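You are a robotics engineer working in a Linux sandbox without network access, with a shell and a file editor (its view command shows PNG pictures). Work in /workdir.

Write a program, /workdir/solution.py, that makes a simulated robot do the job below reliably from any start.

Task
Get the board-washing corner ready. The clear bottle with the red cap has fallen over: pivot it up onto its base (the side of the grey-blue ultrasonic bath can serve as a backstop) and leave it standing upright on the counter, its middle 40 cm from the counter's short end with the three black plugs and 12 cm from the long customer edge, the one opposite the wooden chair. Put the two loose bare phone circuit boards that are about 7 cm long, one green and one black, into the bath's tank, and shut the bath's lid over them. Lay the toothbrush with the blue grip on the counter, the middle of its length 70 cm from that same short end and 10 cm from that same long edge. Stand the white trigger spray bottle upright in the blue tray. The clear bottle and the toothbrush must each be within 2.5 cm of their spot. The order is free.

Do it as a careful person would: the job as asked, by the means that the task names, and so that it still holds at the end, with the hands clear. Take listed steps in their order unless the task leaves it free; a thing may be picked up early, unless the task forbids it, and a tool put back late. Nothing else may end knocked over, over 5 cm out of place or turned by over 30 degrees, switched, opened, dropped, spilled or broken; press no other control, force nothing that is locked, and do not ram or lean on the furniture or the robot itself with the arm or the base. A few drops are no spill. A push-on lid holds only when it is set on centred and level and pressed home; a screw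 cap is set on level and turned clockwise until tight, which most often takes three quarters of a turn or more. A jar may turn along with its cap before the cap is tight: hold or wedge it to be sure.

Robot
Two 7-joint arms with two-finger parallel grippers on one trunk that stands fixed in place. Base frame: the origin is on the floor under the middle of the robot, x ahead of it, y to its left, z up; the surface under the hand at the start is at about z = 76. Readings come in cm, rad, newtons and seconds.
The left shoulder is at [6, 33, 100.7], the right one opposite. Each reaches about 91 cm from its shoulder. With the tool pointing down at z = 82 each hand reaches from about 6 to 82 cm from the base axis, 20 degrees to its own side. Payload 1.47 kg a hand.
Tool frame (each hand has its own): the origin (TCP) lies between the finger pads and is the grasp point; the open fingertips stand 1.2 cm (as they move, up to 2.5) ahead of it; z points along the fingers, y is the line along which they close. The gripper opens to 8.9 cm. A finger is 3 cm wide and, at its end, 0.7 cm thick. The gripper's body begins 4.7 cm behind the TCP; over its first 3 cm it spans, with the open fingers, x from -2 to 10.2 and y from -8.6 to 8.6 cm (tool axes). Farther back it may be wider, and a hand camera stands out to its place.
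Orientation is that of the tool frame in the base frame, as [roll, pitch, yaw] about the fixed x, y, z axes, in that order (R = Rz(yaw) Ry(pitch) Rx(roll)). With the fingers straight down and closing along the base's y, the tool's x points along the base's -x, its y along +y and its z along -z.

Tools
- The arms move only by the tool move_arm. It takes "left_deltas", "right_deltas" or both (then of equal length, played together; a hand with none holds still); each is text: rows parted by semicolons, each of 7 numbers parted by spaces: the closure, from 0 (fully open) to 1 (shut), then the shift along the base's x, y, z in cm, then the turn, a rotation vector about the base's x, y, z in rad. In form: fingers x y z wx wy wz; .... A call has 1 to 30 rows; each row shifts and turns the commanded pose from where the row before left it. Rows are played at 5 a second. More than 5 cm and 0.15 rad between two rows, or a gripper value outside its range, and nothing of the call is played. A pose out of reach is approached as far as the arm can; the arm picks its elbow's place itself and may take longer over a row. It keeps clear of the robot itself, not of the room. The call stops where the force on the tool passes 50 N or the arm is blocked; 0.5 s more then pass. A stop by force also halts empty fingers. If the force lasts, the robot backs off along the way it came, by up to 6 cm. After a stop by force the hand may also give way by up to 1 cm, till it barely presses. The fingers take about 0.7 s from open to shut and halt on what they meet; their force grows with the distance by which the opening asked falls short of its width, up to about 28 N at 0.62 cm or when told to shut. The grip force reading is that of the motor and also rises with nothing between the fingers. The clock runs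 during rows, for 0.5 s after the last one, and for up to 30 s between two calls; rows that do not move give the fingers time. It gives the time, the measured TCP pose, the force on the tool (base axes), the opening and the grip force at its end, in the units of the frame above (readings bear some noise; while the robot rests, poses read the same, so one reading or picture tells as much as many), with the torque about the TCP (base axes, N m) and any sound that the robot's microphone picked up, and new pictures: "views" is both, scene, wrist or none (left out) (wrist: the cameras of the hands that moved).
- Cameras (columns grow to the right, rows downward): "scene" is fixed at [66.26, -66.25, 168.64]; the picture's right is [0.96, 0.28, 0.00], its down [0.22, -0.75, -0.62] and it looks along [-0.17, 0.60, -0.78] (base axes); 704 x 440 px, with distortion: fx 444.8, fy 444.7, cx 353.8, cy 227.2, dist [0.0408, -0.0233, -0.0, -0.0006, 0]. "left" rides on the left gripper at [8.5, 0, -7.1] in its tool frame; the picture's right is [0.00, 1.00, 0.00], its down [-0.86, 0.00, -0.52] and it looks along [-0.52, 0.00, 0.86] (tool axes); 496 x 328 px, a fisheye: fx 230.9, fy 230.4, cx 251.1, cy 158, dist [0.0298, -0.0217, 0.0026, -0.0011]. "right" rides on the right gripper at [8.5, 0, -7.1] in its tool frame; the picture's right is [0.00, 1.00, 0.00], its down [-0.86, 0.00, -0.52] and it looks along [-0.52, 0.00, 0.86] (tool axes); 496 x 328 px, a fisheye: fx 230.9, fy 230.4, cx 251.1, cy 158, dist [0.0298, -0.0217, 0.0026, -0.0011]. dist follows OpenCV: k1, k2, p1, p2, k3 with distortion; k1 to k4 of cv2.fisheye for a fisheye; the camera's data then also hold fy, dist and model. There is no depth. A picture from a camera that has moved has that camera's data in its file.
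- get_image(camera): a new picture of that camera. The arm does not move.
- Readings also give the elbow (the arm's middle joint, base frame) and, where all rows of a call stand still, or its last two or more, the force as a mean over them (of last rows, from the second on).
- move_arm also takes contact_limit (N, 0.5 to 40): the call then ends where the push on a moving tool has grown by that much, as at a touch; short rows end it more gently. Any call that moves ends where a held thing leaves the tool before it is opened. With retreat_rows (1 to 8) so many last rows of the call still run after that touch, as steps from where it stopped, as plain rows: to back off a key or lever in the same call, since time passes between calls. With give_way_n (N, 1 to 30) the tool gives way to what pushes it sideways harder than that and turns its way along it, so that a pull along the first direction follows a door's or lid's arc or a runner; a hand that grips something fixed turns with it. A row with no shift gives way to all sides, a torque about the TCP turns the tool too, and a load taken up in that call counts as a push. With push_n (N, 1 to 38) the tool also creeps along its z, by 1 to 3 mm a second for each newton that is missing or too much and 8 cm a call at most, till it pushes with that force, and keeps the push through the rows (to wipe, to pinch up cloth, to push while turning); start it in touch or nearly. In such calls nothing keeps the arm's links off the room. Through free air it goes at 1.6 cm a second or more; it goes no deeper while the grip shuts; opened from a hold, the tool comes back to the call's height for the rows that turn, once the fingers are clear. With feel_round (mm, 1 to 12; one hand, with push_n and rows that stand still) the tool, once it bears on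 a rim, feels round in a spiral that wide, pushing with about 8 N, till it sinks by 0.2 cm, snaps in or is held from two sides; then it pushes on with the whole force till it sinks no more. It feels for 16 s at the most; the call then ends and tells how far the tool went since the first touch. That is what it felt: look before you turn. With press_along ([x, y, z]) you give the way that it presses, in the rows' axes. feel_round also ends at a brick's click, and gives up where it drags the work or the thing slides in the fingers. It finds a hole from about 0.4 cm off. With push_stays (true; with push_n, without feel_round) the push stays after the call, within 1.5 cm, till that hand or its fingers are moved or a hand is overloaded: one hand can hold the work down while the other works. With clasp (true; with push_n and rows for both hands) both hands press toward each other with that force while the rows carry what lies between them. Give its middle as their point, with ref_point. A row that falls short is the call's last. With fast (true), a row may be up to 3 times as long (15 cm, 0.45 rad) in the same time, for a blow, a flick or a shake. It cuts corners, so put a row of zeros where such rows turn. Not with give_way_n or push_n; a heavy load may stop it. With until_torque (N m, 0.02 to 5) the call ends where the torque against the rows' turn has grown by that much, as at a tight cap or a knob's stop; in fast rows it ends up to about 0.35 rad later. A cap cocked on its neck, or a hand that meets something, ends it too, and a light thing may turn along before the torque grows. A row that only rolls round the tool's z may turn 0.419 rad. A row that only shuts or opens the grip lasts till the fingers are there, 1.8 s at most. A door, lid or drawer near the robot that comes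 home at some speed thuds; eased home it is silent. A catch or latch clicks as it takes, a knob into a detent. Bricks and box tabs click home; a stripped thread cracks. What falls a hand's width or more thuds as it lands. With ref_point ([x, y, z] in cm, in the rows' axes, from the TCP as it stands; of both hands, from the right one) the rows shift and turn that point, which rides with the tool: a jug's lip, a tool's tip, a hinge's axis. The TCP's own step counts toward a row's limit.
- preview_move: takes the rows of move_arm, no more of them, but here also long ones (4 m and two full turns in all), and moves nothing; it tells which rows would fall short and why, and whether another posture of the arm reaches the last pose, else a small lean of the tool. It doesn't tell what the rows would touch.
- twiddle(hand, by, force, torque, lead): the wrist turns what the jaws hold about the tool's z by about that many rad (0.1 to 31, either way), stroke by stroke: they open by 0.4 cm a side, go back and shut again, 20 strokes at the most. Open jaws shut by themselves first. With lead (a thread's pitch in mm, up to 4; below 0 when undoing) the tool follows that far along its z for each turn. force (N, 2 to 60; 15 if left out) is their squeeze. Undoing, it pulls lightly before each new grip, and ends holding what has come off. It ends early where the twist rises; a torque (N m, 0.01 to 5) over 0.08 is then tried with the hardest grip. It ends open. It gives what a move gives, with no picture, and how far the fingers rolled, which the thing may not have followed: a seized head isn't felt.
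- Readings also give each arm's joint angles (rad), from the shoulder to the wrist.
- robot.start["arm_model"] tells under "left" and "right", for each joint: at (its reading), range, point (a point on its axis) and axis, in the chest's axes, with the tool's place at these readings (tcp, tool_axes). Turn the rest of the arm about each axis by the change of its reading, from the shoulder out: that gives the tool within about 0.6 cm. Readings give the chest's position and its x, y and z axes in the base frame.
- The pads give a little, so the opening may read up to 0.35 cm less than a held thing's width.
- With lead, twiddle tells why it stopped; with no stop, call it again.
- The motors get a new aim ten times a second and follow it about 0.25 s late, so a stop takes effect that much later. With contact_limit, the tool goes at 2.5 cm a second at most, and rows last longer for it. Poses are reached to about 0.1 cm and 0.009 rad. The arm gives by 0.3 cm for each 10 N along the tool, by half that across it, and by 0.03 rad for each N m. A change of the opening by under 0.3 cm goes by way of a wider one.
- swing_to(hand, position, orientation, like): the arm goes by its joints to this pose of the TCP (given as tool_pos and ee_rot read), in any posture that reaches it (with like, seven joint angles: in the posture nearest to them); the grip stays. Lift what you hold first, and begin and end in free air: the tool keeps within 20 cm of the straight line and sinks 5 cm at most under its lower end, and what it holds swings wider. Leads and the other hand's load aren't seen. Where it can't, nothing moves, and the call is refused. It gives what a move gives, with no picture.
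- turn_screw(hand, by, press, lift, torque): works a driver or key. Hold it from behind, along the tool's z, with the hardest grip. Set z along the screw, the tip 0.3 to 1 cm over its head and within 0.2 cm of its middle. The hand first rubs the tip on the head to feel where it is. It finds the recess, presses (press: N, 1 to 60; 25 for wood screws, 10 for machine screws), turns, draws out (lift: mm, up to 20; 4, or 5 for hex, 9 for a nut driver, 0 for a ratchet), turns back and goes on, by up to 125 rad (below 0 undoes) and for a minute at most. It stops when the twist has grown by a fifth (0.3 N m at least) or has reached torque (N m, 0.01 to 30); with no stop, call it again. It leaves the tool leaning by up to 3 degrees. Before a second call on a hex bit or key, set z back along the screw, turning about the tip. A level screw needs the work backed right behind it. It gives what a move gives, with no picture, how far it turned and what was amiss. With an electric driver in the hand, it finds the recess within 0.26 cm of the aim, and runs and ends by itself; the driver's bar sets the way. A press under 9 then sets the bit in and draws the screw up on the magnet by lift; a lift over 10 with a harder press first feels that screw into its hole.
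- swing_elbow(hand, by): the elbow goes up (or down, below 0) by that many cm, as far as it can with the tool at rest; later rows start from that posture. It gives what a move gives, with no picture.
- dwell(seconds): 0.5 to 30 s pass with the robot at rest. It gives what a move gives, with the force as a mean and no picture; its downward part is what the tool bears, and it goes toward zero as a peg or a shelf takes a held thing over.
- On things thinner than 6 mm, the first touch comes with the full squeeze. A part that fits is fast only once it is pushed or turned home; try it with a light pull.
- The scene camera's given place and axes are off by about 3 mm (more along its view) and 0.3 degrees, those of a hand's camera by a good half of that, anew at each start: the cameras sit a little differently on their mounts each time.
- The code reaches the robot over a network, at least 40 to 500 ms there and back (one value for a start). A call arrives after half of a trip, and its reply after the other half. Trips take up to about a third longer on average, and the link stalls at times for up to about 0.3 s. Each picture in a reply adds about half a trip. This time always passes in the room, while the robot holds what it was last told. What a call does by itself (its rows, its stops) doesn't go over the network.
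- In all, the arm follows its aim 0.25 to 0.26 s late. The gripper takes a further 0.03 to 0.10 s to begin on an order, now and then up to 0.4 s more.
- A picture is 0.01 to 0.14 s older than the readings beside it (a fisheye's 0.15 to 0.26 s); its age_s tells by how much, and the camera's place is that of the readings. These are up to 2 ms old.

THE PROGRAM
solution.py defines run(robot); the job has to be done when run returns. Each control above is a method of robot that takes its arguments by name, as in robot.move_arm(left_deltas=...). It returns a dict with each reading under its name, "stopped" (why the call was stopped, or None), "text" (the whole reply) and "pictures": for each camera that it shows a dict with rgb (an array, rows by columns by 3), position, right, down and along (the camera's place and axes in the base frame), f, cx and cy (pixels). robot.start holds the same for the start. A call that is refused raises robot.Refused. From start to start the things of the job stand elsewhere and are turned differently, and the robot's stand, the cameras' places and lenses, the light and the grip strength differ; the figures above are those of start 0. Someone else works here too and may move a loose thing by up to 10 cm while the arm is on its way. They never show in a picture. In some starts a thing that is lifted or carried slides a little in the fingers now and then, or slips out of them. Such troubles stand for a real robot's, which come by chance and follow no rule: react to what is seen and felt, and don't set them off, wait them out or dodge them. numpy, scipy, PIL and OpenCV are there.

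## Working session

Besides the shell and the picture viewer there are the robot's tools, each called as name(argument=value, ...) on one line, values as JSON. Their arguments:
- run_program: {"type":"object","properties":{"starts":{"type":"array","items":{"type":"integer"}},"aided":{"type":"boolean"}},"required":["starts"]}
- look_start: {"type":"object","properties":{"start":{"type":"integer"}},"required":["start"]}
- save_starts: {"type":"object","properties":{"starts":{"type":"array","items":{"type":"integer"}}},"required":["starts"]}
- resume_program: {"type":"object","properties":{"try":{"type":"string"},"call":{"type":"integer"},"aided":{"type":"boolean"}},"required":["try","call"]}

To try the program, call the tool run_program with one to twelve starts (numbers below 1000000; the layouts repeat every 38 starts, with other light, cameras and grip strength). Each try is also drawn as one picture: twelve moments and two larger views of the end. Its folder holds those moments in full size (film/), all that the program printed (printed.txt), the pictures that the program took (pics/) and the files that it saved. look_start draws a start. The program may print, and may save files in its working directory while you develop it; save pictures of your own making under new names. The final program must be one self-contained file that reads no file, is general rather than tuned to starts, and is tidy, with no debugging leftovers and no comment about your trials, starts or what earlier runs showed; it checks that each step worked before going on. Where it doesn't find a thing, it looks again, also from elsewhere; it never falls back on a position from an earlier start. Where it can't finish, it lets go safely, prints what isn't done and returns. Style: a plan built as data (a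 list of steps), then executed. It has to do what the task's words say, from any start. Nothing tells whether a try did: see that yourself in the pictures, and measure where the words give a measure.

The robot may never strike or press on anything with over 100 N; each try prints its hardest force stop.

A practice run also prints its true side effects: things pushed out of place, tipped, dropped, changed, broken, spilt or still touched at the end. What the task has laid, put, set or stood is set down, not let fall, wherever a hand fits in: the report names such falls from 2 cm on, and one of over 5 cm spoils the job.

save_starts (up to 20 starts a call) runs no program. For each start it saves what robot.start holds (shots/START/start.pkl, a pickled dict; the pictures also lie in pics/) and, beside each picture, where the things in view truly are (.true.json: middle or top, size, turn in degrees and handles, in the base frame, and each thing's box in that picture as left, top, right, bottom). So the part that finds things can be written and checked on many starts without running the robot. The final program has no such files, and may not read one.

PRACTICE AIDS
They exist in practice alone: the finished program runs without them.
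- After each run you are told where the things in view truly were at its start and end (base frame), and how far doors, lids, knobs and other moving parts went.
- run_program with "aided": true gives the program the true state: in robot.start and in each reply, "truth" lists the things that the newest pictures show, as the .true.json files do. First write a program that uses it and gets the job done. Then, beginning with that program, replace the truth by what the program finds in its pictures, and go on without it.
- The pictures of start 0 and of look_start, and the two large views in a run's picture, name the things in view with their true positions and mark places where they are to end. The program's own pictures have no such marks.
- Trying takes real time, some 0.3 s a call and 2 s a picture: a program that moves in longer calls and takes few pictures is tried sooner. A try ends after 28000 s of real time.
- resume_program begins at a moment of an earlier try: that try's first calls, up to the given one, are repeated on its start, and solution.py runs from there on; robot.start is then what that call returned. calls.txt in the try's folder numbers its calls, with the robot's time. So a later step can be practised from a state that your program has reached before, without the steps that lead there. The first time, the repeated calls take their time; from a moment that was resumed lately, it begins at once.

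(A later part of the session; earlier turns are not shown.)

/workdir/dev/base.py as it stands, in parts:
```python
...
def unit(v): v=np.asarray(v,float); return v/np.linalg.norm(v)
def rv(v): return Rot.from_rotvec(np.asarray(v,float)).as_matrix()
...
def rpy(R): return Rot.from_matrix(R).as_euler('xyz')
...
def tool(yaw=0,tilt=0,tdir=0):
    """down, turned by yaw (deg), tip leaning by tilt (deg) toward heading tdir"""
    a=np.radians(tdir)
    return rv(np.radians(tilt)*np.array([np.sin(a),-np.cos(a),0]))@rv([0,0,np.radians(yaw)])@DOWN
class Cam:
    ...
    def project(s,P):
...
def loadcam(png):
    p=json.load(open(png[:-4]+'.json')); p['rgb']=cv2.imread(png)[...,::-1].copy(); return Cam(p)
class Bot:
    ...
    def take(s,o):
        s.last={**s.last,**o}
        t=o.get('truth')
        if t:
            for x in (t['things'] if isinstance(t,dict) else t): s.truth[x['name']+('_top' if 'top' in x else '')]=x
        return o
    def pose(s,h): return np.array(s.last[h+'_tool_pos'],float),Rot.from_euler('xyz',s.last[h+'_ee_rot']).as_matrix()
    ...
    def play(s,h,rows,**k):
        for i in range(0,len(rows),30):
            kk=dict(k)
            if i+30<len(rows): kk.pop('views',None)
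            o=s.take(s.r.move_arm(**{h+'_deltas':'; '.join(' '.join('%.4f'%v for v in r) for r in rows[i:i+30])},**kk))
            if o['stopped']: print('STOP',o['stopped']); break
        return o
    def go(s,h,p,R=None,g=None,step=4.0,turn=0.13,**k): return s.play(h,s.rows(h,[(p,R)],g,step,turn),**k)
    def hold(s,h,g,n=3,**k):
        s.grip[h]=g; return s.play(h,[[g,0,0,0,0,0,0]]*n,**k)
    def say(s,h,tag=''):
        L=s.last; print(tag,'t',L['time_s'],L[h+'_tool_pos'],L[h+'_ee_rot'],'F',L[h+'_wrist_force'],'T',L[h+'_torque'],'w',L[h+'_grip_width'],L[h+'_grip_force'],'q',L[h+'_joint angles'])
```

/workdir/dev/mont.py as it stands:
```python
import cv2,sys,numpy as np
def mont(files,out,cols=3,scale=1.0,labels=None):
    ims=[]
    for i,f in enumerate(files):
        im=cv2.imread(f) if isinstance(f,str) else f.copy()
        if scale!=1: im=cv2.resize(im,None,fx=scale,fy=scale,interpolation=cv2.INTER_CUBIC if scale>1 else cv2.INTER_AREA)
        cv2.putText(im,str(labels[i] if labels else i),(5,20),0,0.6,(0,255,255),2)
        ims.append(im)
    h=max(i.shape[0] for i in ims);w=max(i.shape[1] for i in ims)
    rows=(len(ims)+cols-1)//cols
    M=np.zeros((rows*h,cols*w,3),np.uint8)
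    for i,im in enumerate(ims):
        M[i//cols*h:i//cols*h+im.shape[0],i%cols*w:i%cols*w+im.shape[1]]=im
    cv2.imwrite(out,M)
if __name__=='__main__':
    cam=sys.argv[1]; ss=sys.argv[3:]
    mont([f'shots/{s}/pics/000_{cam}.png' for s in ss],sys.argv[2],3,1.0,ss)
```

run_program(starts=[0])

```text
start 0: the program ran to its end; ended at 72 s after 42 calls; force stops 1, the hardest at 62 N; side effects: none; picture: runs/004_start0/film.png
truly, at the start (base frame, cm): bath fluid bottle middle [52.3, 18.2, 79.4], turned 92.0 degrees; customer side top [47.5, -28.0, 76.0], turned 90.0 degrees; corroded green phone board middle [44.3, 39.2, 76.1], turned -21.0 degrees; ultrasonic tank top [68.5, 20.0, 81.3], turned 90.0 degrees; bath lid middle [62.2, 20.0, 91.7], turned to 100.0 degrees (shut 0.0, open 100.0); board brush middle [72.5, -15.0, 76.8], turned 82.0 degrees; alcohol spray middle [43.5, -43.8, 89.5], turned 55.0 degrees; blue parts tray top [57.0, -12.0, 76.3], turned 90.0 degrees; lid middle [43.1, 18.2, 78.9], turned 92.0 degrees; blue parts tray middle [57.0, -12.0, 76.8], turned 90.0 degrees; alcohol spray trigger middle [41.4, -46.8, 98.5], turned to -0.0 degrees (shut 0.0, open 20.0); black phone battery middle [66.0, -12.5, 76.3], turned 86.0 degrees; blue phone battery middle [66.5, -2.5, 76.3], turned 104.0 degrees; bath start key middle [71.1, 9.3, 83.1], slid to -0.0 (shut 0.0, open 0.2)
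truly, at the end (base frame, cm): bath fluid bottle middle [52.3, 18.2, 79.4], turned 92.0 degrees; customer side top [47.5, -28.0, 76.0], turned 90.0 degrees; corroded green phone board middle [44.3, 39.2, 76.1], turned -21.0 degrees; ultrasonic tank top [68.5, 20.0, 81.3], turned 90.0 degrees; corroded black phone board middle [57.5, 20.0, 76.1], turned -14.0 degrees; bath lid middle [62.2, 20.0, 91.7], turned to 100.0 degrees (shut 0.0, open 100.0); board brush middle [72.5, -15.0, 76.8], turned 82.0 degrees; alcohol spray middle [43.5, -43.8, 89.5], turned 55.0 degrees; blue parts tray top [57.0, -12.0, 76.3], turned 90.0 degrees; lid middle [43.1, 18.2, 78.9], turned 92.0 degrees; alcohol spray trigger middle [41.4, -46.8, 98.5], turned to -0.0 degrees (shut 0.0, open 20.0); ultrasonic bath middle [68.5, 17.3, 80.9], turned 90.0 degrees; bath start key middle [71.1, 9.3, 83.1], slid to -0.0 (shut 0.0, open 0.2); ultrasonic bath plug middle [67.0, 45.9, 87.5], turned 0.0 degrees; ultrasonic bath cord middle [67.4, 38.7, 78.0]; blue phone battery middle [66.5, -2.5, 76.3], turned 104.0 degrees
truly, parts that move: bath lid turns from 0 (shut) to 100 (open) degrees: 100 at the start, 100 to 100 on the way, 100 at the end; alcohol spray trigger turns from 0 (shut) to 20 (open) degrees: -0 at the start, -0 to -0 on the way, -0 at the end; bath start key slides from 0 (shut) to 2 (open) mm: -0 at the start, -0 to -0 on the way, -0 at the end; tweezer leg turns from 0 (shut) to 3 (open) degrees: -0 at the start, -0 to -0 on the way, -0 at the end
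STOP stopped in row 4 (left hand): the force on the tool passed its limit at 62 N (the readings are from after the stop); the commanded pose is now the measured one
```

```bash
cd /workdir; cat >> dev/base.py <<'E'
def plane(c,O,U,V,ur,vr,res=0.04,grid=2):
    us=np.arange(ur[0],ur[1],res); vs=np.arange(vr[1],vr[0],-res)
    P=np.asarray(O,float)+us[None,:,None]*np.asarray(U,float)+vs[:,None,None]*np.asarray(V,float)
    uv=c.project(P).astype(np.float32); im=cv2.remap(c.rgb,uv[...,0],uv[...,1],cv2.INTER_CUBIC)[...,::-1].copy()
    if grid:
        ov=im.copy()
        for u in range(int(np.ceil(ur[0]/grid))*grid,int(ur[1])+1,grid):
            x=int(round((u-ur[0])/res)); cv2.line(ov,(x,0),(x,im.shape[0]),(0,0,255) if u==0 else (255,200,0),1); cv2.putText(im,str(u),(x+1,im.shape[0]-4),0,0.4,(0,0,255),1);cv2.putText(ov,str(u),(x+1,im.shape[0]-4),0,0.4,(0,0,255),1)
        for v in range(int(np.ceil(vr[0]/grid))*grid,int(vr[1])+1,grid):
            y=int(round((vr[1]-v)/res)); cv2.line(ov,(0,y),(im.shape[1],y),(0,0,255) if v==0 else (255,200,0),1); cv2.putText(im,str(v),(1,y-2),0,0.4,(0,0,255),1);cv2.putText(ov,str(v),(1,y-2),0,0.4,(0,0,255),1)
        im=cv2.addWeighted(im,0.6,ov,0.4,0)
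    return im
E
python3 - <<'E'
import sys; sys.path.insert(0,'dev')
from base import *; from mont import mont
out=pickle.load(open('runs/004_start0/out.pkl','rb')); ims=[];L=[]
for tag,pic,(p,R),w in out:
    c=Cam(pic); c.rgb=(255*(c.rgb/255.)**0.55).astype(np.uint8)
    if tag in('front0','front0.15','front0.45','front0.7'): ims.append(plane(c,p,R[:,2],R[:,1],(-22,4),(-10,10)));L.append(tag+' %.1f'%w)
    if tag.startswith('side'): ims.append(plane(c,p,R[:,2],R[:,0],(-22,4),(-8,12)));L.append(tag)
mont(ims,'v/a.png',3,1,L)
E
```

```text
(no output)
```

View /workdir/v/a.png

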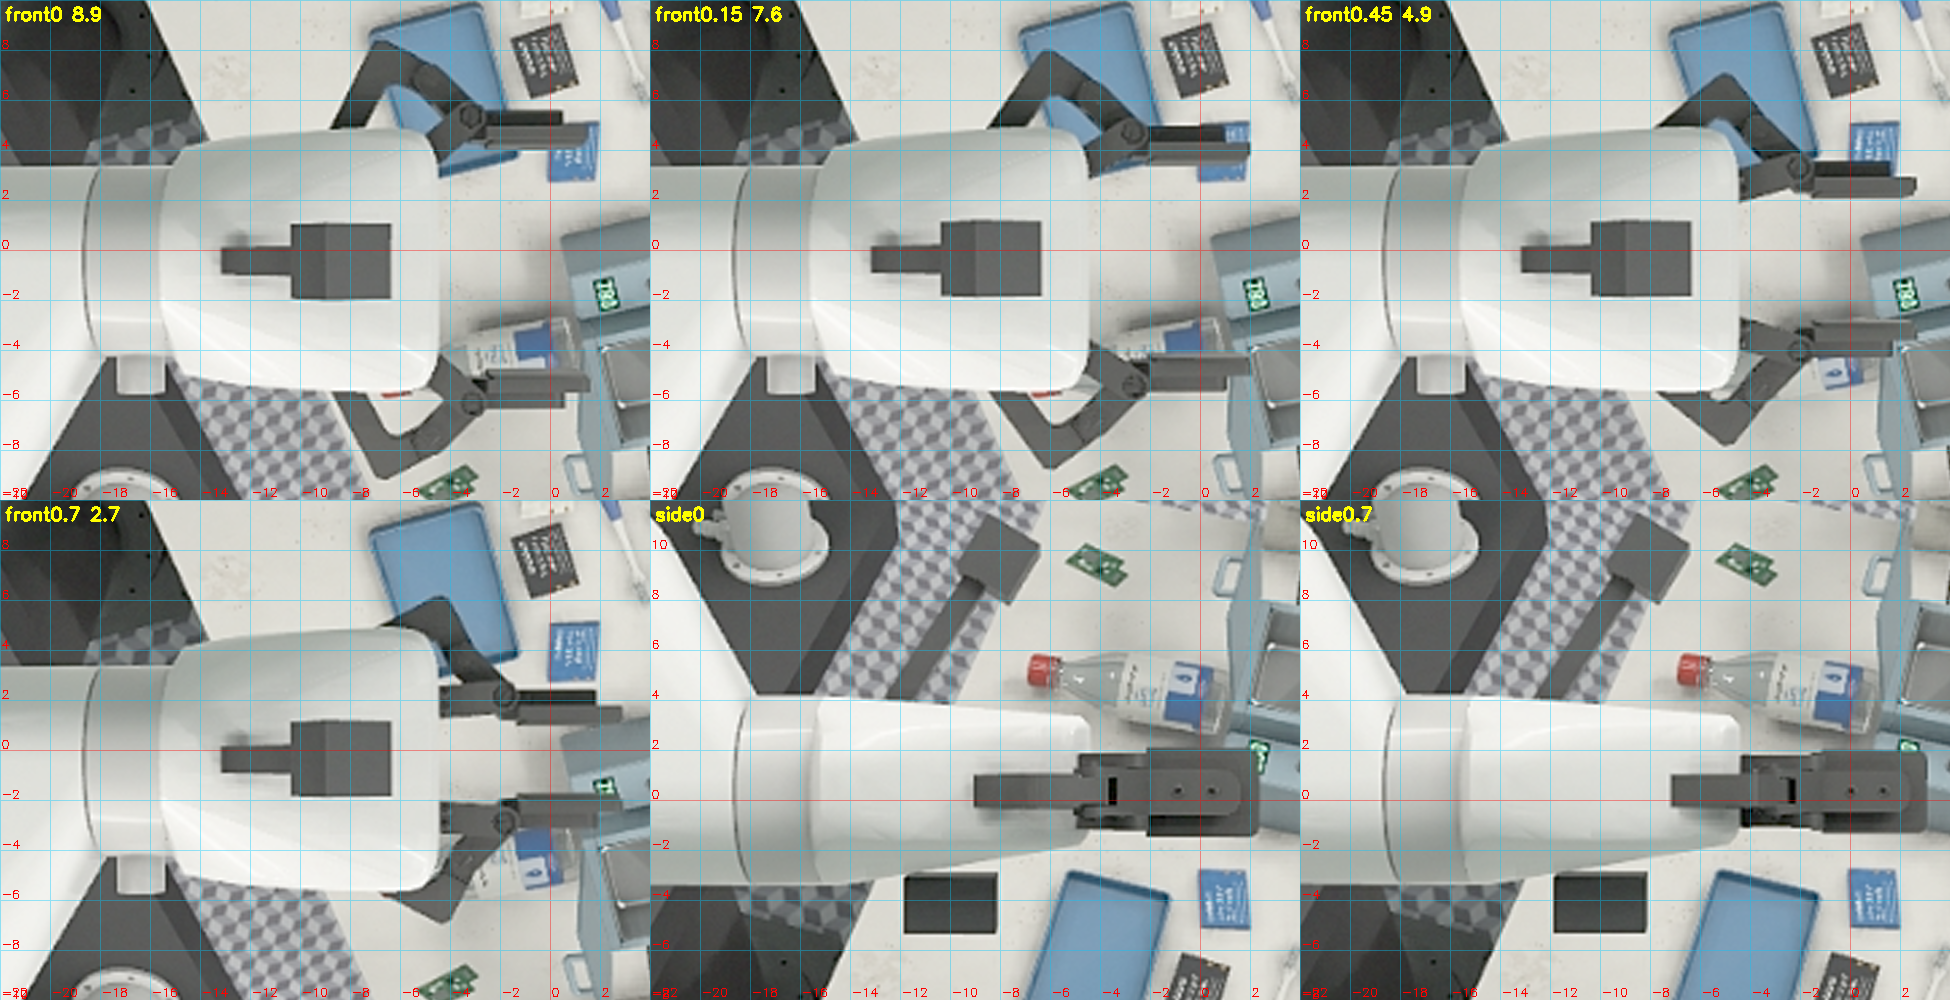

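```bash
cd /workdir; python3 - <<'E'
import sys; sys.path.insert(0,'dev')
from base import *; from mont import mont
out=pickle.load(open('runs/004_start0/out.pkl','rb')); ims=[];L=[]
n=np.array([np.cos(np.radians(145)),np.sin(np.radians(145)),0]); u=np.array([np.cos(np.radians(55)),np.sin(np.radians(55)),0]);Z=[0,0,1]
C=[43.5,-43.8,76]
for tag,pic,(p,R),w in out:
    c=Cam(pic); print(tag,c.o)
    if tag=='sp_side': ims.append(plane(c,C,u,Z,(-10,10),(-2,30),0.05));L.append(tag)
    if tag=='sp_back': ims.append(plane(c,C,n,Z,(-10,10),(-2,30),0.05));L.append(tag)
    if tag=='sp_top': ims.append(plane(c,[43.5,-43.8,103],u,n,(-10,10),(-12,12),0.05));L.append(tag)
    if tag=='brush': ims.append(plane(c,[72.5,-15,76.7],[np.sin(np.radians(82)),-np.cos(np.radians(82)),0],[np.cos(np.radians(82)),np.sin(np.radians(82)),0],(-10,10),(-16,16),0.05));L.append(tag)
    if tag=='bath_y': ims.append(cv2.resize(c.rgb[...,::-1],None,fx=.8,fy=.8));L.append(tag)
    if tag=='bath_x': ims.append(plane(c,[59.6,20,76],[0,-1,0],Z,(-10,10),(0,30),0.05));L.append(tag)
c=loadcam('runs/003_start0/pics/046_left.png'); ims.append(plane(c,[68.5,20,85.8],[1,0,0],[0,1,0],(-10,10),(-16,14),0.05));L.append('rim')
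c=loadcam('runs/003_start0/pics/040_left.png'); ims.append(plane(c,[52.3,18.2,79.4],[0,-1,0],[-1,0,0],(-10,10),(-14,14),0.05));L.append('bottle')
mont(ims,'v/a.png',4,1,L)
E
```

```text
front0 [ 66.26 -66.25 168.64]
front0.15 [ 66.26 -66.25 168.64]
front0.45 [ 66.26 -66.25 168.64]
front0.7 [ 66.26 -66.25 168.64]
front1 [ 66.26 -66.25 168.64]
side0 [ 66.26 -66.25 168.64]
side0.7 [ 66.26 -66.25 168.64]
sp_side [ 22.16 -28.91 113.05]
sp_back [ 58.43 -22.78 106.04]
sp_top [ 33.43 -44.   122.03]
brush [ 63.43 -14.93  97.4 ]
bath_y [ 59.56  42.66 104.17]
bath_x [ 37.98  19.88 100.11]
```

View /workdir/v/a.png

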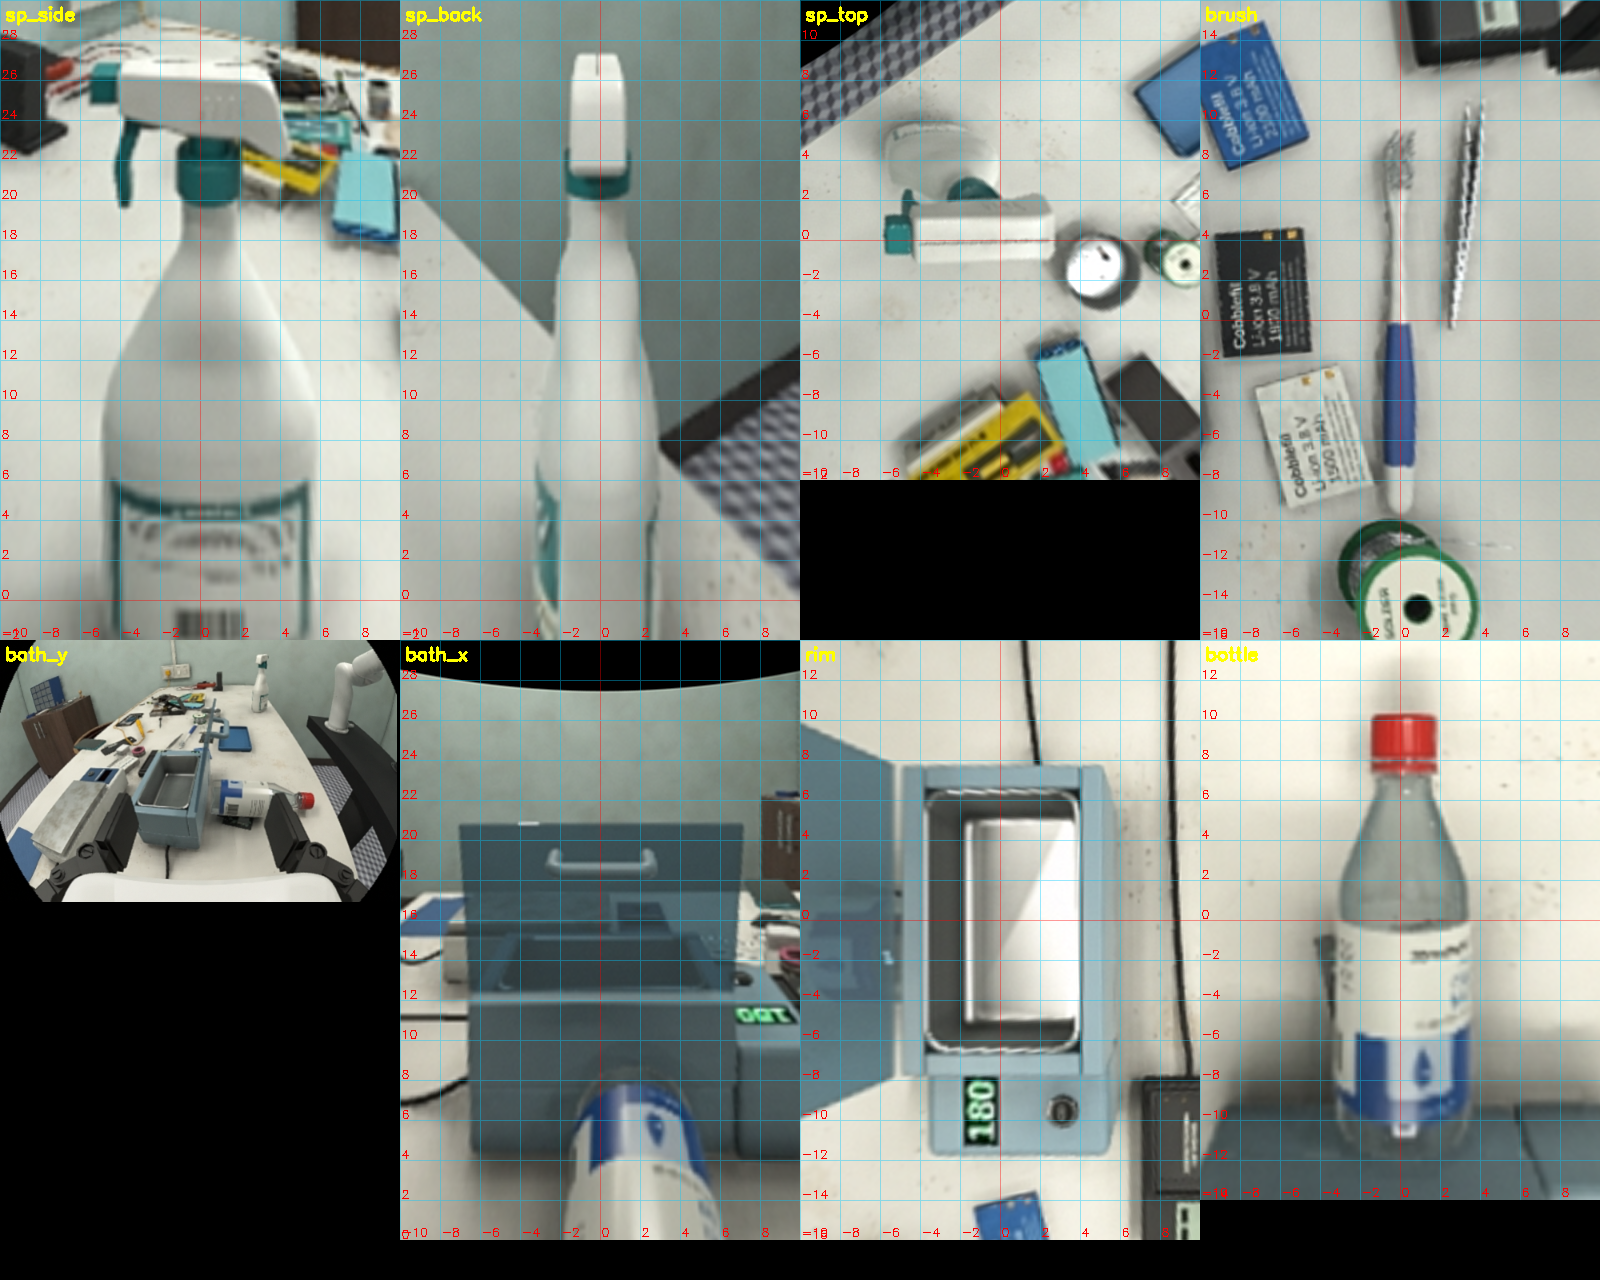

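```bash
cd /workdir
cat > solution.py <<'E'
import sys,os
sys.path.insert(0,'/workdir/dev')
from base import *
def run(robot):
    b=Bot(robot); T=b.truth
    def sw(h,p,R,like=None):
        k={} if like is None else {'like':like}
        b.take(robot.swing_to(hand=h,position=[float(v) for v in p],orientation=[float(v) for v in rpy(R)],**k)); b.say(h,'swing')
    def show(*n):
        for k in n:
            t=T.get(k); print('   ',k,t and (t['centre'],t.get('yaw'),t.get('tilt'),t.get('now')))
    # sprayer weight
    h='right'; u=np.array([np.cos(np.radians(55)),np.sin(np.radians(55)),0]); C=np.array([43.5,-43.8,0])+0.45*u
    b.go(h,[40,-20,115]); sw(h,C+[0,0,113],tool(55)); b.hold(h,0.3)
    b.go(h,C+[0,0,101.9],views='wrist'); b.hold(h,1,5,views='wrist'); b.say(h,'grip')
    b.go(h,C+[0,0,105],step=1); b.hold(h,1,5,views='both'); b.say(h,'lift'); show('alcohol spray','alcohol spray trigger')
    b.go(h,[57,-12,105],tool(90),step=2); b.hold(h,1,5,views='both'); b.say(h,'carry'); show('alcohol spray')
    b.go(h,[57,-12,101],step=.5,contact_limit=4); b.say(h,'down'); b.hold(h,0.3,5,views='both'); show('alcohol spray')
    b.go(h,[57,-12,115]); b.go(h,[35,-45,118],tool(45))
    # bottle
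    h='left'; cap=np.array(T['lid']['centre']); mid=np.array(T['bath fluid bottle']['centre']); ax=unit((cap-mid)*[1,1,0]); side=np.cross([0,0,1],ax)
    al=np.radians(40); z=-ax*np.cos(al)-np.array([0,0,1])*np.sin(al); y=side; x=np.cross(y,z)
    if x[2]<0: x,y=-x,-y
    R=np.array([x,y,z]).T
    sw(h,cap-8*z+[0,0,8],R); b.hold(h,0.35); b.go(h,cap-8*z,R,views='both'); b.say(h)
    P=cap-0.5*z
    b.go(h,P,R,step=1,contact_limit=8,views='wrist'); b.hold(h,1,5,views='wrist'); b.say(h,'grip'); show('bath fluid bottle','lid')
    L=19.2;r=3.0
    def at(th,back):
        Q=rv(-side*th); foot=cap-L*ax; foot[2]=76; foot=foot+ax*back
        return foot+Q@(L*ax+np.array([0,0,3.2])-0.5*z),Q@R
    for th,back in ((10,0),(20,4),(30,8),(45,10),(60,10),(75,10),(90,10)):
        b.go(h,*at(np.radians(th),back),step=1.5,turn=0.06); b.hold(h,1,3,views='both'); b.say(h,th); show('bath fluid bottle','lid','corroded black phone board')
    p,R=b.pose(h); b.go(h,p+[0,0,2]); b.hold(h,1,5,views='both'); b.say(h,'lift'); show('bath fluid bottle','lid')
    b.go(h,p+[-2.5,-6,2],step=1.5); b.go(h,p+[-2.5,-6,-1],step=.4,contact_limit=5); b.say(h,'down'); b.hold(h,0.3,5,views='both');show('bath fluid bottle','lid')
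    p,R=b.pose(h); b.go(h,p+[0,0,10],views='both');show('bath fluid bottle','lid')
E
```

```text
(no output)
```

run_program(starts=[0], aided=true)

```text
start 0: the program ran to its end; ended at 76 s after 38 calls; force stops 0; side effects: none; picture: runs/005_start0/film.png
truly, at the start (base frame, cm): bath fluid bottle middle [52.3, 18.2, 79.4], turned 92.0 degrees; customer side top [47.5, -28.0, 76.0], turned 90.0 degrees; corroded green phone board middle [44.3, 39.2, 76.1], turned -21.0 degrees; ultrasonic tank top [68.5, 20.0, 81.3], turned 90.0 degrees; bath lid middle [62.2, 20.0, 91.7], turned to 100.0 degrees (shut 0.0, open 100.0); board brush middle [72.5, -15.0, 76.8], turned 82.0 degrees; alcohol spray middle [43.5, -43.8, 89.5], turned 55.0 degrees; blue parts tray top [57.0, -12.0, 76.3], turned 90.0 degrees; lid middle [43.1, 18.2, 78.9], turned 92.0 degrees; blue parts tray middle [57.0, -12.0, 76.8], turned 90.0 degrees; alcohol spray trigger middle [41.4, -46.8, 98.5], turned to -0.0 degrees (shut 0.0, open 20.0); black phone battery middle [66.0, -12.5, 76.3], turned 86.0 degrees; blue phone battery middle [66.5, -2.5, 76.3], turned 104.0 degrees; bath start key middle [71.1, 9.3, 83.1], slid to -0.0 (shut 0.0, open 0.2)
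truly, at the end (base frame, cm): bath fluid bottle middle [52.7, 12.0, 85.9], turned 66.0 degrees; customer side top [47.5, -28.0, 76.0], turned 90.0 degrees; corroded green phone board middle [44.3, 39.2, 76.1], turned -21.0 degrees; ultrasonic tank top [68.5, 20.0, 81.3], turned 90.0 degrees; corroded black phone board middle [49.1, 21.3, 76.1], turned -26.0 degrees; bath lid middle [62.2, 20.0, 91.7], turned to 100.0 degrees (shut 0.0, open 100.0); board brush middle [72.5, -15.0, 76.8], turned 82.0 degrees; alcohol spray middle [56.9, -12.3, 89.9], turned 90.0 degrees; blue parts tray top [57.0, -12.0, 76.3], turned 90.0 degrees; lid middle [52.7, 12.0, 95.0], turned 66.0 degrees; bath start key middle [71.1, 9.3, 83.1], slid to -0.0 (shut 0.0, open 0.2); ultrasonic bath middle [68.5, 17.3, 80.9], turned 90.0 degrees; alcohol spray trigger middle [56.9, -16.0, 98.9], turned to -0.0 degrees (shut 0.0, open 20.0); blue phone battery middle [66.5, -2.5, 76.3], turned 104.0 degrees; blue parts tray middle [57.0, -12.0, 76.8], turned 90.0 degrees; battery charger middle [78.6, 3.5, 77.2], turned 90.0 degrees
truly, parts that move: bath lid turns from 0 (shut) to 100 (open) degrees: 100 at the start, 100 to 100 on the way, 100 at the end; alcohol spray trigger turns from 0 (shut) to 20 (open) degrees: -0 at the start, -0 to -0 on the way, -0 at the end; bath start key slides from 0 (shut) to 2 (open) mm: -0 at the start, -0 to -0 on the way, -0 at the end
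one board ([54.1, 20.1, 76.1], -18.0, 0, None)
30 t 52.9 [39.15, 18.19, 88.84] [3.14, -0.342, 0.0] F [0.3, -0.2, -1.4] T [0.01, 0.27, -0.02] w 3.45 27.6 q [0.51, -0.433, -0.052, 2.805, -0.37, 0.487, 0.761]
    bath fluid bottle ([47.2, 18.1, 83.7], 77.0, 59, None)
    lid ([39.4, 18.2, 88.3], 77.0, 59, None)
    corroded black phone board ([50.4, 20.7, 76.1], -22.0, 0, None)
45 t 56.0 [40.9, 18.18, 92.39] [-3.138, -0.091, 0.005] F [-0.1, 0.1, -3.5] T [0.0, 0.22, 0.02] w 3.45 27.1 q [0.606, -0.314, -0.18, 2.506, -0.126, 0.869, 0.517]
    bath fluid bottle ([47.4, 18.1, 85.3], 72.0, 45, None)
    lid ([41.0, 18.2, 91.8], 72.0, 45, None)
    corroded black phone board ([49.1, 21.2, 76.1], -26.0, 0, None)
60 t 59.1 [45.64, 18.21, 94.83] [3.135, 0.169, -0.003] F [0.0, -0.7, -3.0] T [0.0, 0.2, -0.05] w 3.45 27.5 q [0.597, -0.01, -0.269, 2.084, 0.061, 1.229, 0.3]
    bath fluid bottle ([50.1, 18.0, 86.3], 69.0, 30, None)
    lid ([45.6, 18.2, 94.3], 69.0, 30, None)
    corroded black phone board ([49.1, 21.3, 76.1], -26.0, 0, None)
75 t 62.2 [50.65, 18.25, 95.79] [-3.14, 0.438, 0.003] F [-0.1, 0.0, -2.4] T [-0.02, 0.08, 0.03] w 3.45 27.4 q [0.497, 0.379, -0.29, 1.566, 0.192, 1.646, 0.18]
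    bath fluid bottle ([52.7, 18.2, 86.4], 67.0, 14, None)
    lid ([50.4, 18.2, 95.2], 67.0, 15, None)
    corroded black phone board ([49.1, 21.3, 76.1], -26.0, 0, None)
90 t 65.2 [55.8, 18.23, 95.63] [3.138, 0.701, -0.002] F [0.1, 0.0, -2.5] T [0.0, -0.01, -0.01] w 3.45 27.8 q [0.293, 0.953, -0.223, 0.684, 0.307, 2.21, 0.19]
    bath fluid bottle ([55.3, 18.1, 86.0], 66.0, 1, None)
    lid ([55.4, 18.2, 95.2], 66.0, 1, None)
    corroded black phone board ([49.1, 21.3, 76.1], -26.0, 0, None)
lift t 68.1 [55.7, 18.13, 97.64] [3.138, 0.701, -0.002] F [-0.4, -0.2, -2.6] T [0.04, 0.03, 0.01] w 3.45 27.3 q [0.267, 1.005, -0.204, 0.527, 0.319, 2.307, 0.225]
    bath fluid bottle ([55.3, 18.0, 88.0], 66.0, 1, None)
    lid ([55.4, 18.1, 97.2], 66.0, 1, None)
STOP stopped in row 8 (left hand): the force on the tool changed by as much as was asked; the commanded pose now lies on the row's line, as far along as the tool got
down t 72.2 [53.25, 12.27, 95.54] [3.138, 0.701, -0.002] F [0.3, -0.2, -2.4] T [0.01, -0.01, -0.02] w 3.45 27.0 q [0.426, 0.867, -0.267, 0.846, 0.379, 2.131, 0.265]
    bath fluid bottle ([52.7, 12.0, 85.9], 66.0, 0, None)
    lid ([52.7, 12.0, 95.0], 66.0, 0, None)
    bath fluid bottle ([52.7, 12.0, 85.9], 66.0, 0, None)
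    lid ([52.7, 12.0, 95.0], 66.0, 0, None)
```

```bash
cd /workdir; head -24 runs/005_start0/printed.txt | cut -c1-220
```

```text
swing t 6.7 [43.74, -43.38, 112.99] [-3.14, -0.002, -2.18] F [-0.9, -0.5, -0.8] T [0.0, -0.05, -0.02] w 8.91 0.0 q [-1.843, -0.803, 0.953, 1.803, 0.648, 1.817, 1.295]
grip t 11.6 [43.78, -43.45, 101.83] [-3.14, -0.002, -2.18] F [-0.5, 0.4, -0.4] T [-0.02, -0.04, 0.02] w 2.4 28.4 q [-1.782, -0.925, 1.058, 2.128, 0.768, 1.583, 1.23]
lift t 14.8 [43.74, -43.39, 105.03] [-3.14, -0.002, -2.18] F [0.2, -1.0, -8.2] T [0.03, -0.03, -0.03] w 2.4 28.2 q [-1.784, -0.89, 1.014, 2.047, 0.721, 1.644, 1.253]
    alcohol spray ([43.5, -43.8, 92.7], 55.0, 0, None)
    alcohol spray trigger ([41.4, -46.8, 101.7], None, None, -0.0)
carry t 20.9 [57.03, -12.28, 105.04] [3.137, 0.004, -1.576] F [0.0, -0.5, -8.5] T [0.0, 0.0, -0.02] w 2.4 27.9 q [-1.796, -0.913, 1.464, 1.412, 0.93, 1.758, 1.414]
    alcohol spray ([56.9, -12.7, 92.7], 90.0, 1, None)
STOP stopped in row 8 (right hand): the force on the tool changed by as much as was asked; the commanded pose now lies on the row's line, as far along as the tool got
down t 23.3 [57.14, -11.92, 102.23] [3.138, 0.002, -1.576] F [0.5, 0.5, -5.3] T [-0.03, -0.06, 0.03] w 2.4 28.1 q [-1.768, -0.944, 1.482, 1.48, 0.951, 1.7, 1.4]
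    alcohol spray ([56.9, -12.3, 89.9], 90.0, 0, None)
swing t 35.9 [36.95, 18.22, 92.01] [3.141, -0.874, -0.003] F [-0.4, -0.7, 0.6] T [0.02, 0.03, 0.01] w 8.86 0.2 q [-0.504, -1.028, 0.834, 2.883, -1.803, -0.424, 2.389]
 t 38.8 [37.01, 18.04, 83.94] [3.14, -0.875, 0.004] F [-0.2, -0.6, -1.5] T [0.01, -0.03, -0.04] w 5.82 0.1 q [0.042, -0.386, 0.565, 2.916, -2.121, 0.333, 2.69]
grip t 44.7 [42.72, 18.4, 79.25] [-3.142, -0.873, 0.003] F [-0.1, -0.4, 0.6] T [-0.01, 0.0, 0.0] w 3.45 27.9 q [-0.012, 0.03, 0.508, 2.751, -2.388, 0.581, 2.801]
    bath fluid bottle ([52.3, 18.3, 79.4], 90.0, 93, None)
    lid ([43.2, 18.4, 78.9], 90.0, 93, None)
10 t 47.4 [43.44, 18.24, 83.01] [3.14, -0.695, 0.0] F [-0.1, 0.6, -1.4] T [-0.02, 0.24, 0.02] w 3.45 28.0 q [-0.093, -0.094, 0.438, 2.667, -2.066, 0.211, 2.368]
    bath fluid bottle ([52.9, 18.1, 81.0], 85.0, 80, None)
    lid ([43.8, 18.2, 82.6], 85.0, 80, None)
    corroded black phone board ([57.5, 20.0, 76.1], -14.0, 0, None)
20 t 50.2 [41.15, 18.1, 85.91] [-3.135, -0.525, -0.007] F [0.3, -0.3, -0.4] T [0.0, 0.09, 0.01] w 3.45 27.2 q [0.113, -0.3, 0.246, 2.85, -0.881, 0.143, 1.21]
    bath fluid bottle ([50.1, 18.0, 82.3], 80.0, 70, None)
    lid ([41.5, 18.1, 85.4], 80.0, 70, None)
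    corroded black phone board ([54.1, 20.1, 76.1], -18.0, 0, None)
30 t 52.9 [39.15, 18.19, 88.84] [3.14, -0.342, 0.0] F [0.3, -0.2, -1.4] T [0.01, 0.27, -0.02] w 3.45 27.6 q [0.51, -0.433, -0.052, 2.805, -0.37, 0.487, 0.761]
```

View /workdir/runs/005_start0/film.png

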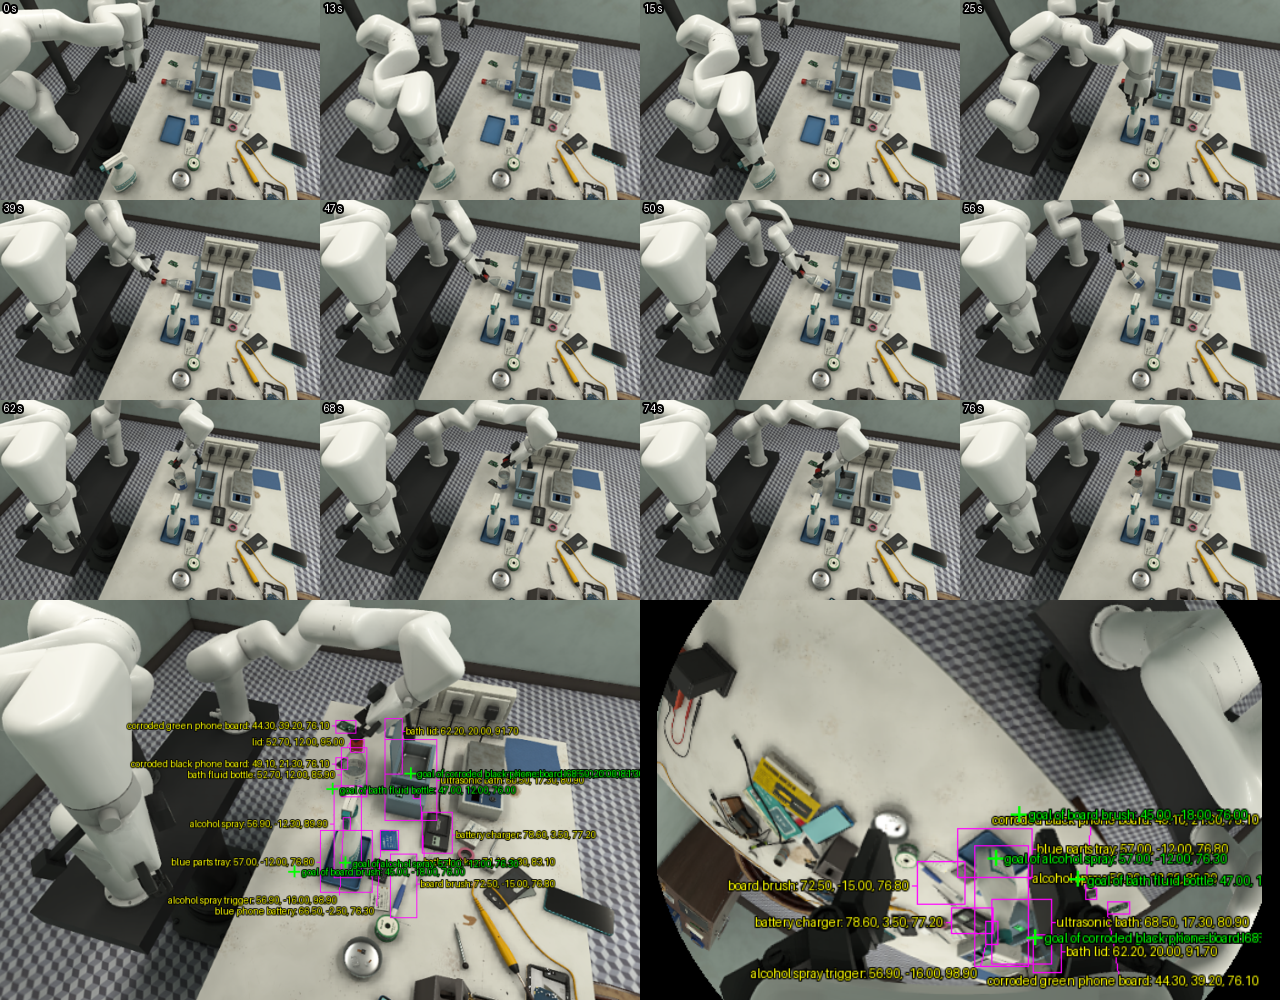

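```bash
cd /workdir
cat > solution.py <<'E'
import sys,os
sys.path.insert(0,'/workdir/dev')
from base import *
def tip(w): return np.interp(w,[0,1.8,3.6,4.9,6.2,7.6,8.9],[2.45,2.53,2.44,2.3,2.08,1.71,1.24])
def run(robot):
    b=Bot(robot); T=b.truth
    def sw(h,p,R,like=None):
        k={} if like is None else {'like':like}
        b.take(robot.swing_to(hand=h,position=[float(v) for v in p],orientation=[float(v) for v in rpy(R)],**k)); b.say(h,'swing')
    def say(h,tag):
        L=b.last; print(tag,L[h+'_tool_pos'],'F',L[h+'_wrist_force'],'T',L[h+'_torque'],'w',L[h+'_grip_width'],L[h+'_grip_force'],[l for l in L['text'].split('\n') if 'sound' in l or 'hear' in l])
    def show(*n):
        for k in n:
            t=T.get(k); print('   ',k[-12:],t and (t['centre'],t.get('yaw'),t.get('tilt'),t.get('now')))
    b.go('right',[35,-30,118])
    h='left'; G='corroded green phone board'
    sw(h,[44.3,39.2,100],tool(180),[0.4,0.2,-0.3,1.8,0.2,1.5,0.1])
    b.hold(h,1); b.go(h,[44.3,39.2,81],views='wrist'); b.go(h,[44.3,39.2,78],step=.3,contact_limit=5); say(h,'press')
    p,R=b.pose(h); b.go(h,p-[0,0,.15]); say(h,'press')
    b.go(h,p+[3,-4,-.15],tool(200),step=1,turn=.08,views='both'); say(h,'drag'); show(G)
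    b.go(h,p+[3,-4,6],g=0,views='both'); show(G)
    t=T[G]; a=np.radians(t['yaw']); u=np.array([np.cos(a),np.sin(a),0]); v=np.array([-np.sin(a),np.cos(a),0]); C=np.array(t['centre'])*[1,1,0]-0.5*v
    R=tool(t['yaw']+90); b.go(h,C+[0,0,84],R,g=0.04,views='wrist'); b.go(h,C+[0,0,78.2],R)
    b.go(h,C+[0,0,76.5],R,step=.2,contact_limit=3); say(h,'touch'); p,_=b.pose(h); w0=b.last[h+'_grip_width']
    up=tip(7.2)-tip(w0)-0.12
    b.play(h,[[.1,0,0,up/2,0,0,0],[.17,0,0,up/2,0,0,0],[.23,0,0,0,0,0,0],[.3,0,0,0,0,0,0],[.3,0,0,0,0,0,0]]); b.grip[h]=.3; say(h,'grip')
    b.go(h,p+[0,0,3],R,step=1,views='both'); say(h,'lift'); show(G)
    b.go(h,p+[0,0,23],R); b.go(h,[69,20,100],tool(180),views='both'); say(h,'over'); show(G)
    b.go(h,[69,20,88],views='both'); b.go(h,[69,20,82],step=.4,contact_limit=3,views='both'); say(h,'in'); show(G,'bath lid')
    b.hold(h,0.1,views='both'); say(h,'open'); show(G)
    b.go(h,[69,20,102],views='both'); show(G,'bath lid')
    # lid: push it by steps
    b.go(h,[56,20,104],tool(180,20,0),g=1); b.go(h,[58.5,20,97.9],tool(180,20,0),views='both')
    for x in (60.5,61.5,62.5,63.5,65,66.5):
        b.go(h,[x,20,97.5 if x<64 else 96.8],step=.5); b.hold(h,1,4,views='both'); say(h,x); show('bath lid')
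    b.go(h,[60,20,104]); 
    cap=np.array(T['lid']['centre']); mid=np.array(T['bath fluid bottle']['centre']); ax=unit((cap-mid)*[1,1,0]); side=np.cross([0,0,1],ax)
    al=np.radians(40); z=-ax*np.cos(al)-np.array([0,0,1])*np.sin(al); y=side; x=np.cross(y,z)
    if x[2]<0: x,y=-x,-y
    R=np.array([x,y,z]).T
    b.go(h,cap-8*z+[0,0,8],R,g=.35); b.go(h,cap-8*z,R); P=cap-0.5*z
    b.go(h,P,R,step=1,contact_limit=8); b.hold(h,1,5)
    L=19.2
    def at(th,back,dz=0):
        Q=rv(-side*th); foot=cap-L*ax; foot[2]=76+dz; foot=foot+ax*back+[0,-5*min(back/5,1),0]
        return foot+Q@(L*ax+np.array([0,0,3.2])-0.5*z),Q@R
    b.go(h,*at(0.1,0,1.2),step=1); b.hold(h,1,3,views='both'); say(h,'air'); show('bath fluid bottle')
    for th in (10,20,30,45,60,70,80,90):
        b.go(h,*at(np.radians(th),7 if th<40 else 9,.8),step=1.5,turn=0.06); b.hold(h,1,3); say(h,th)
        b.go(h,*at(np.radians(th),7 if th<40 else 9,-2),step=.15,contact_limit=2);  b.hold(h,1,3,views='scene'); say(h,' touch'); show('bath fluid bottle','lid')
    b.hold(h,.3); b.go(h,b.pose(h)[0]+[0,0,8])
E
python3 - <<'E'
import sys; sys.path.insert(0,'dev')
from base import *; from mont import mont
a=np.radians(-21);u=[np.cos(a),np.sin(a),0];v=[-np.sin(a),np.cos(a),0]
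ims=[plane(loadcam('runs/003_start0/pics/%s_left.png'%n),[44.3,39.2,76.1],u,v,(-5,5),(-4,4),0.02,1) for n in ('039','040')]
mont(ims,'v/a.png',2)
E
```

```text
(no output)
```

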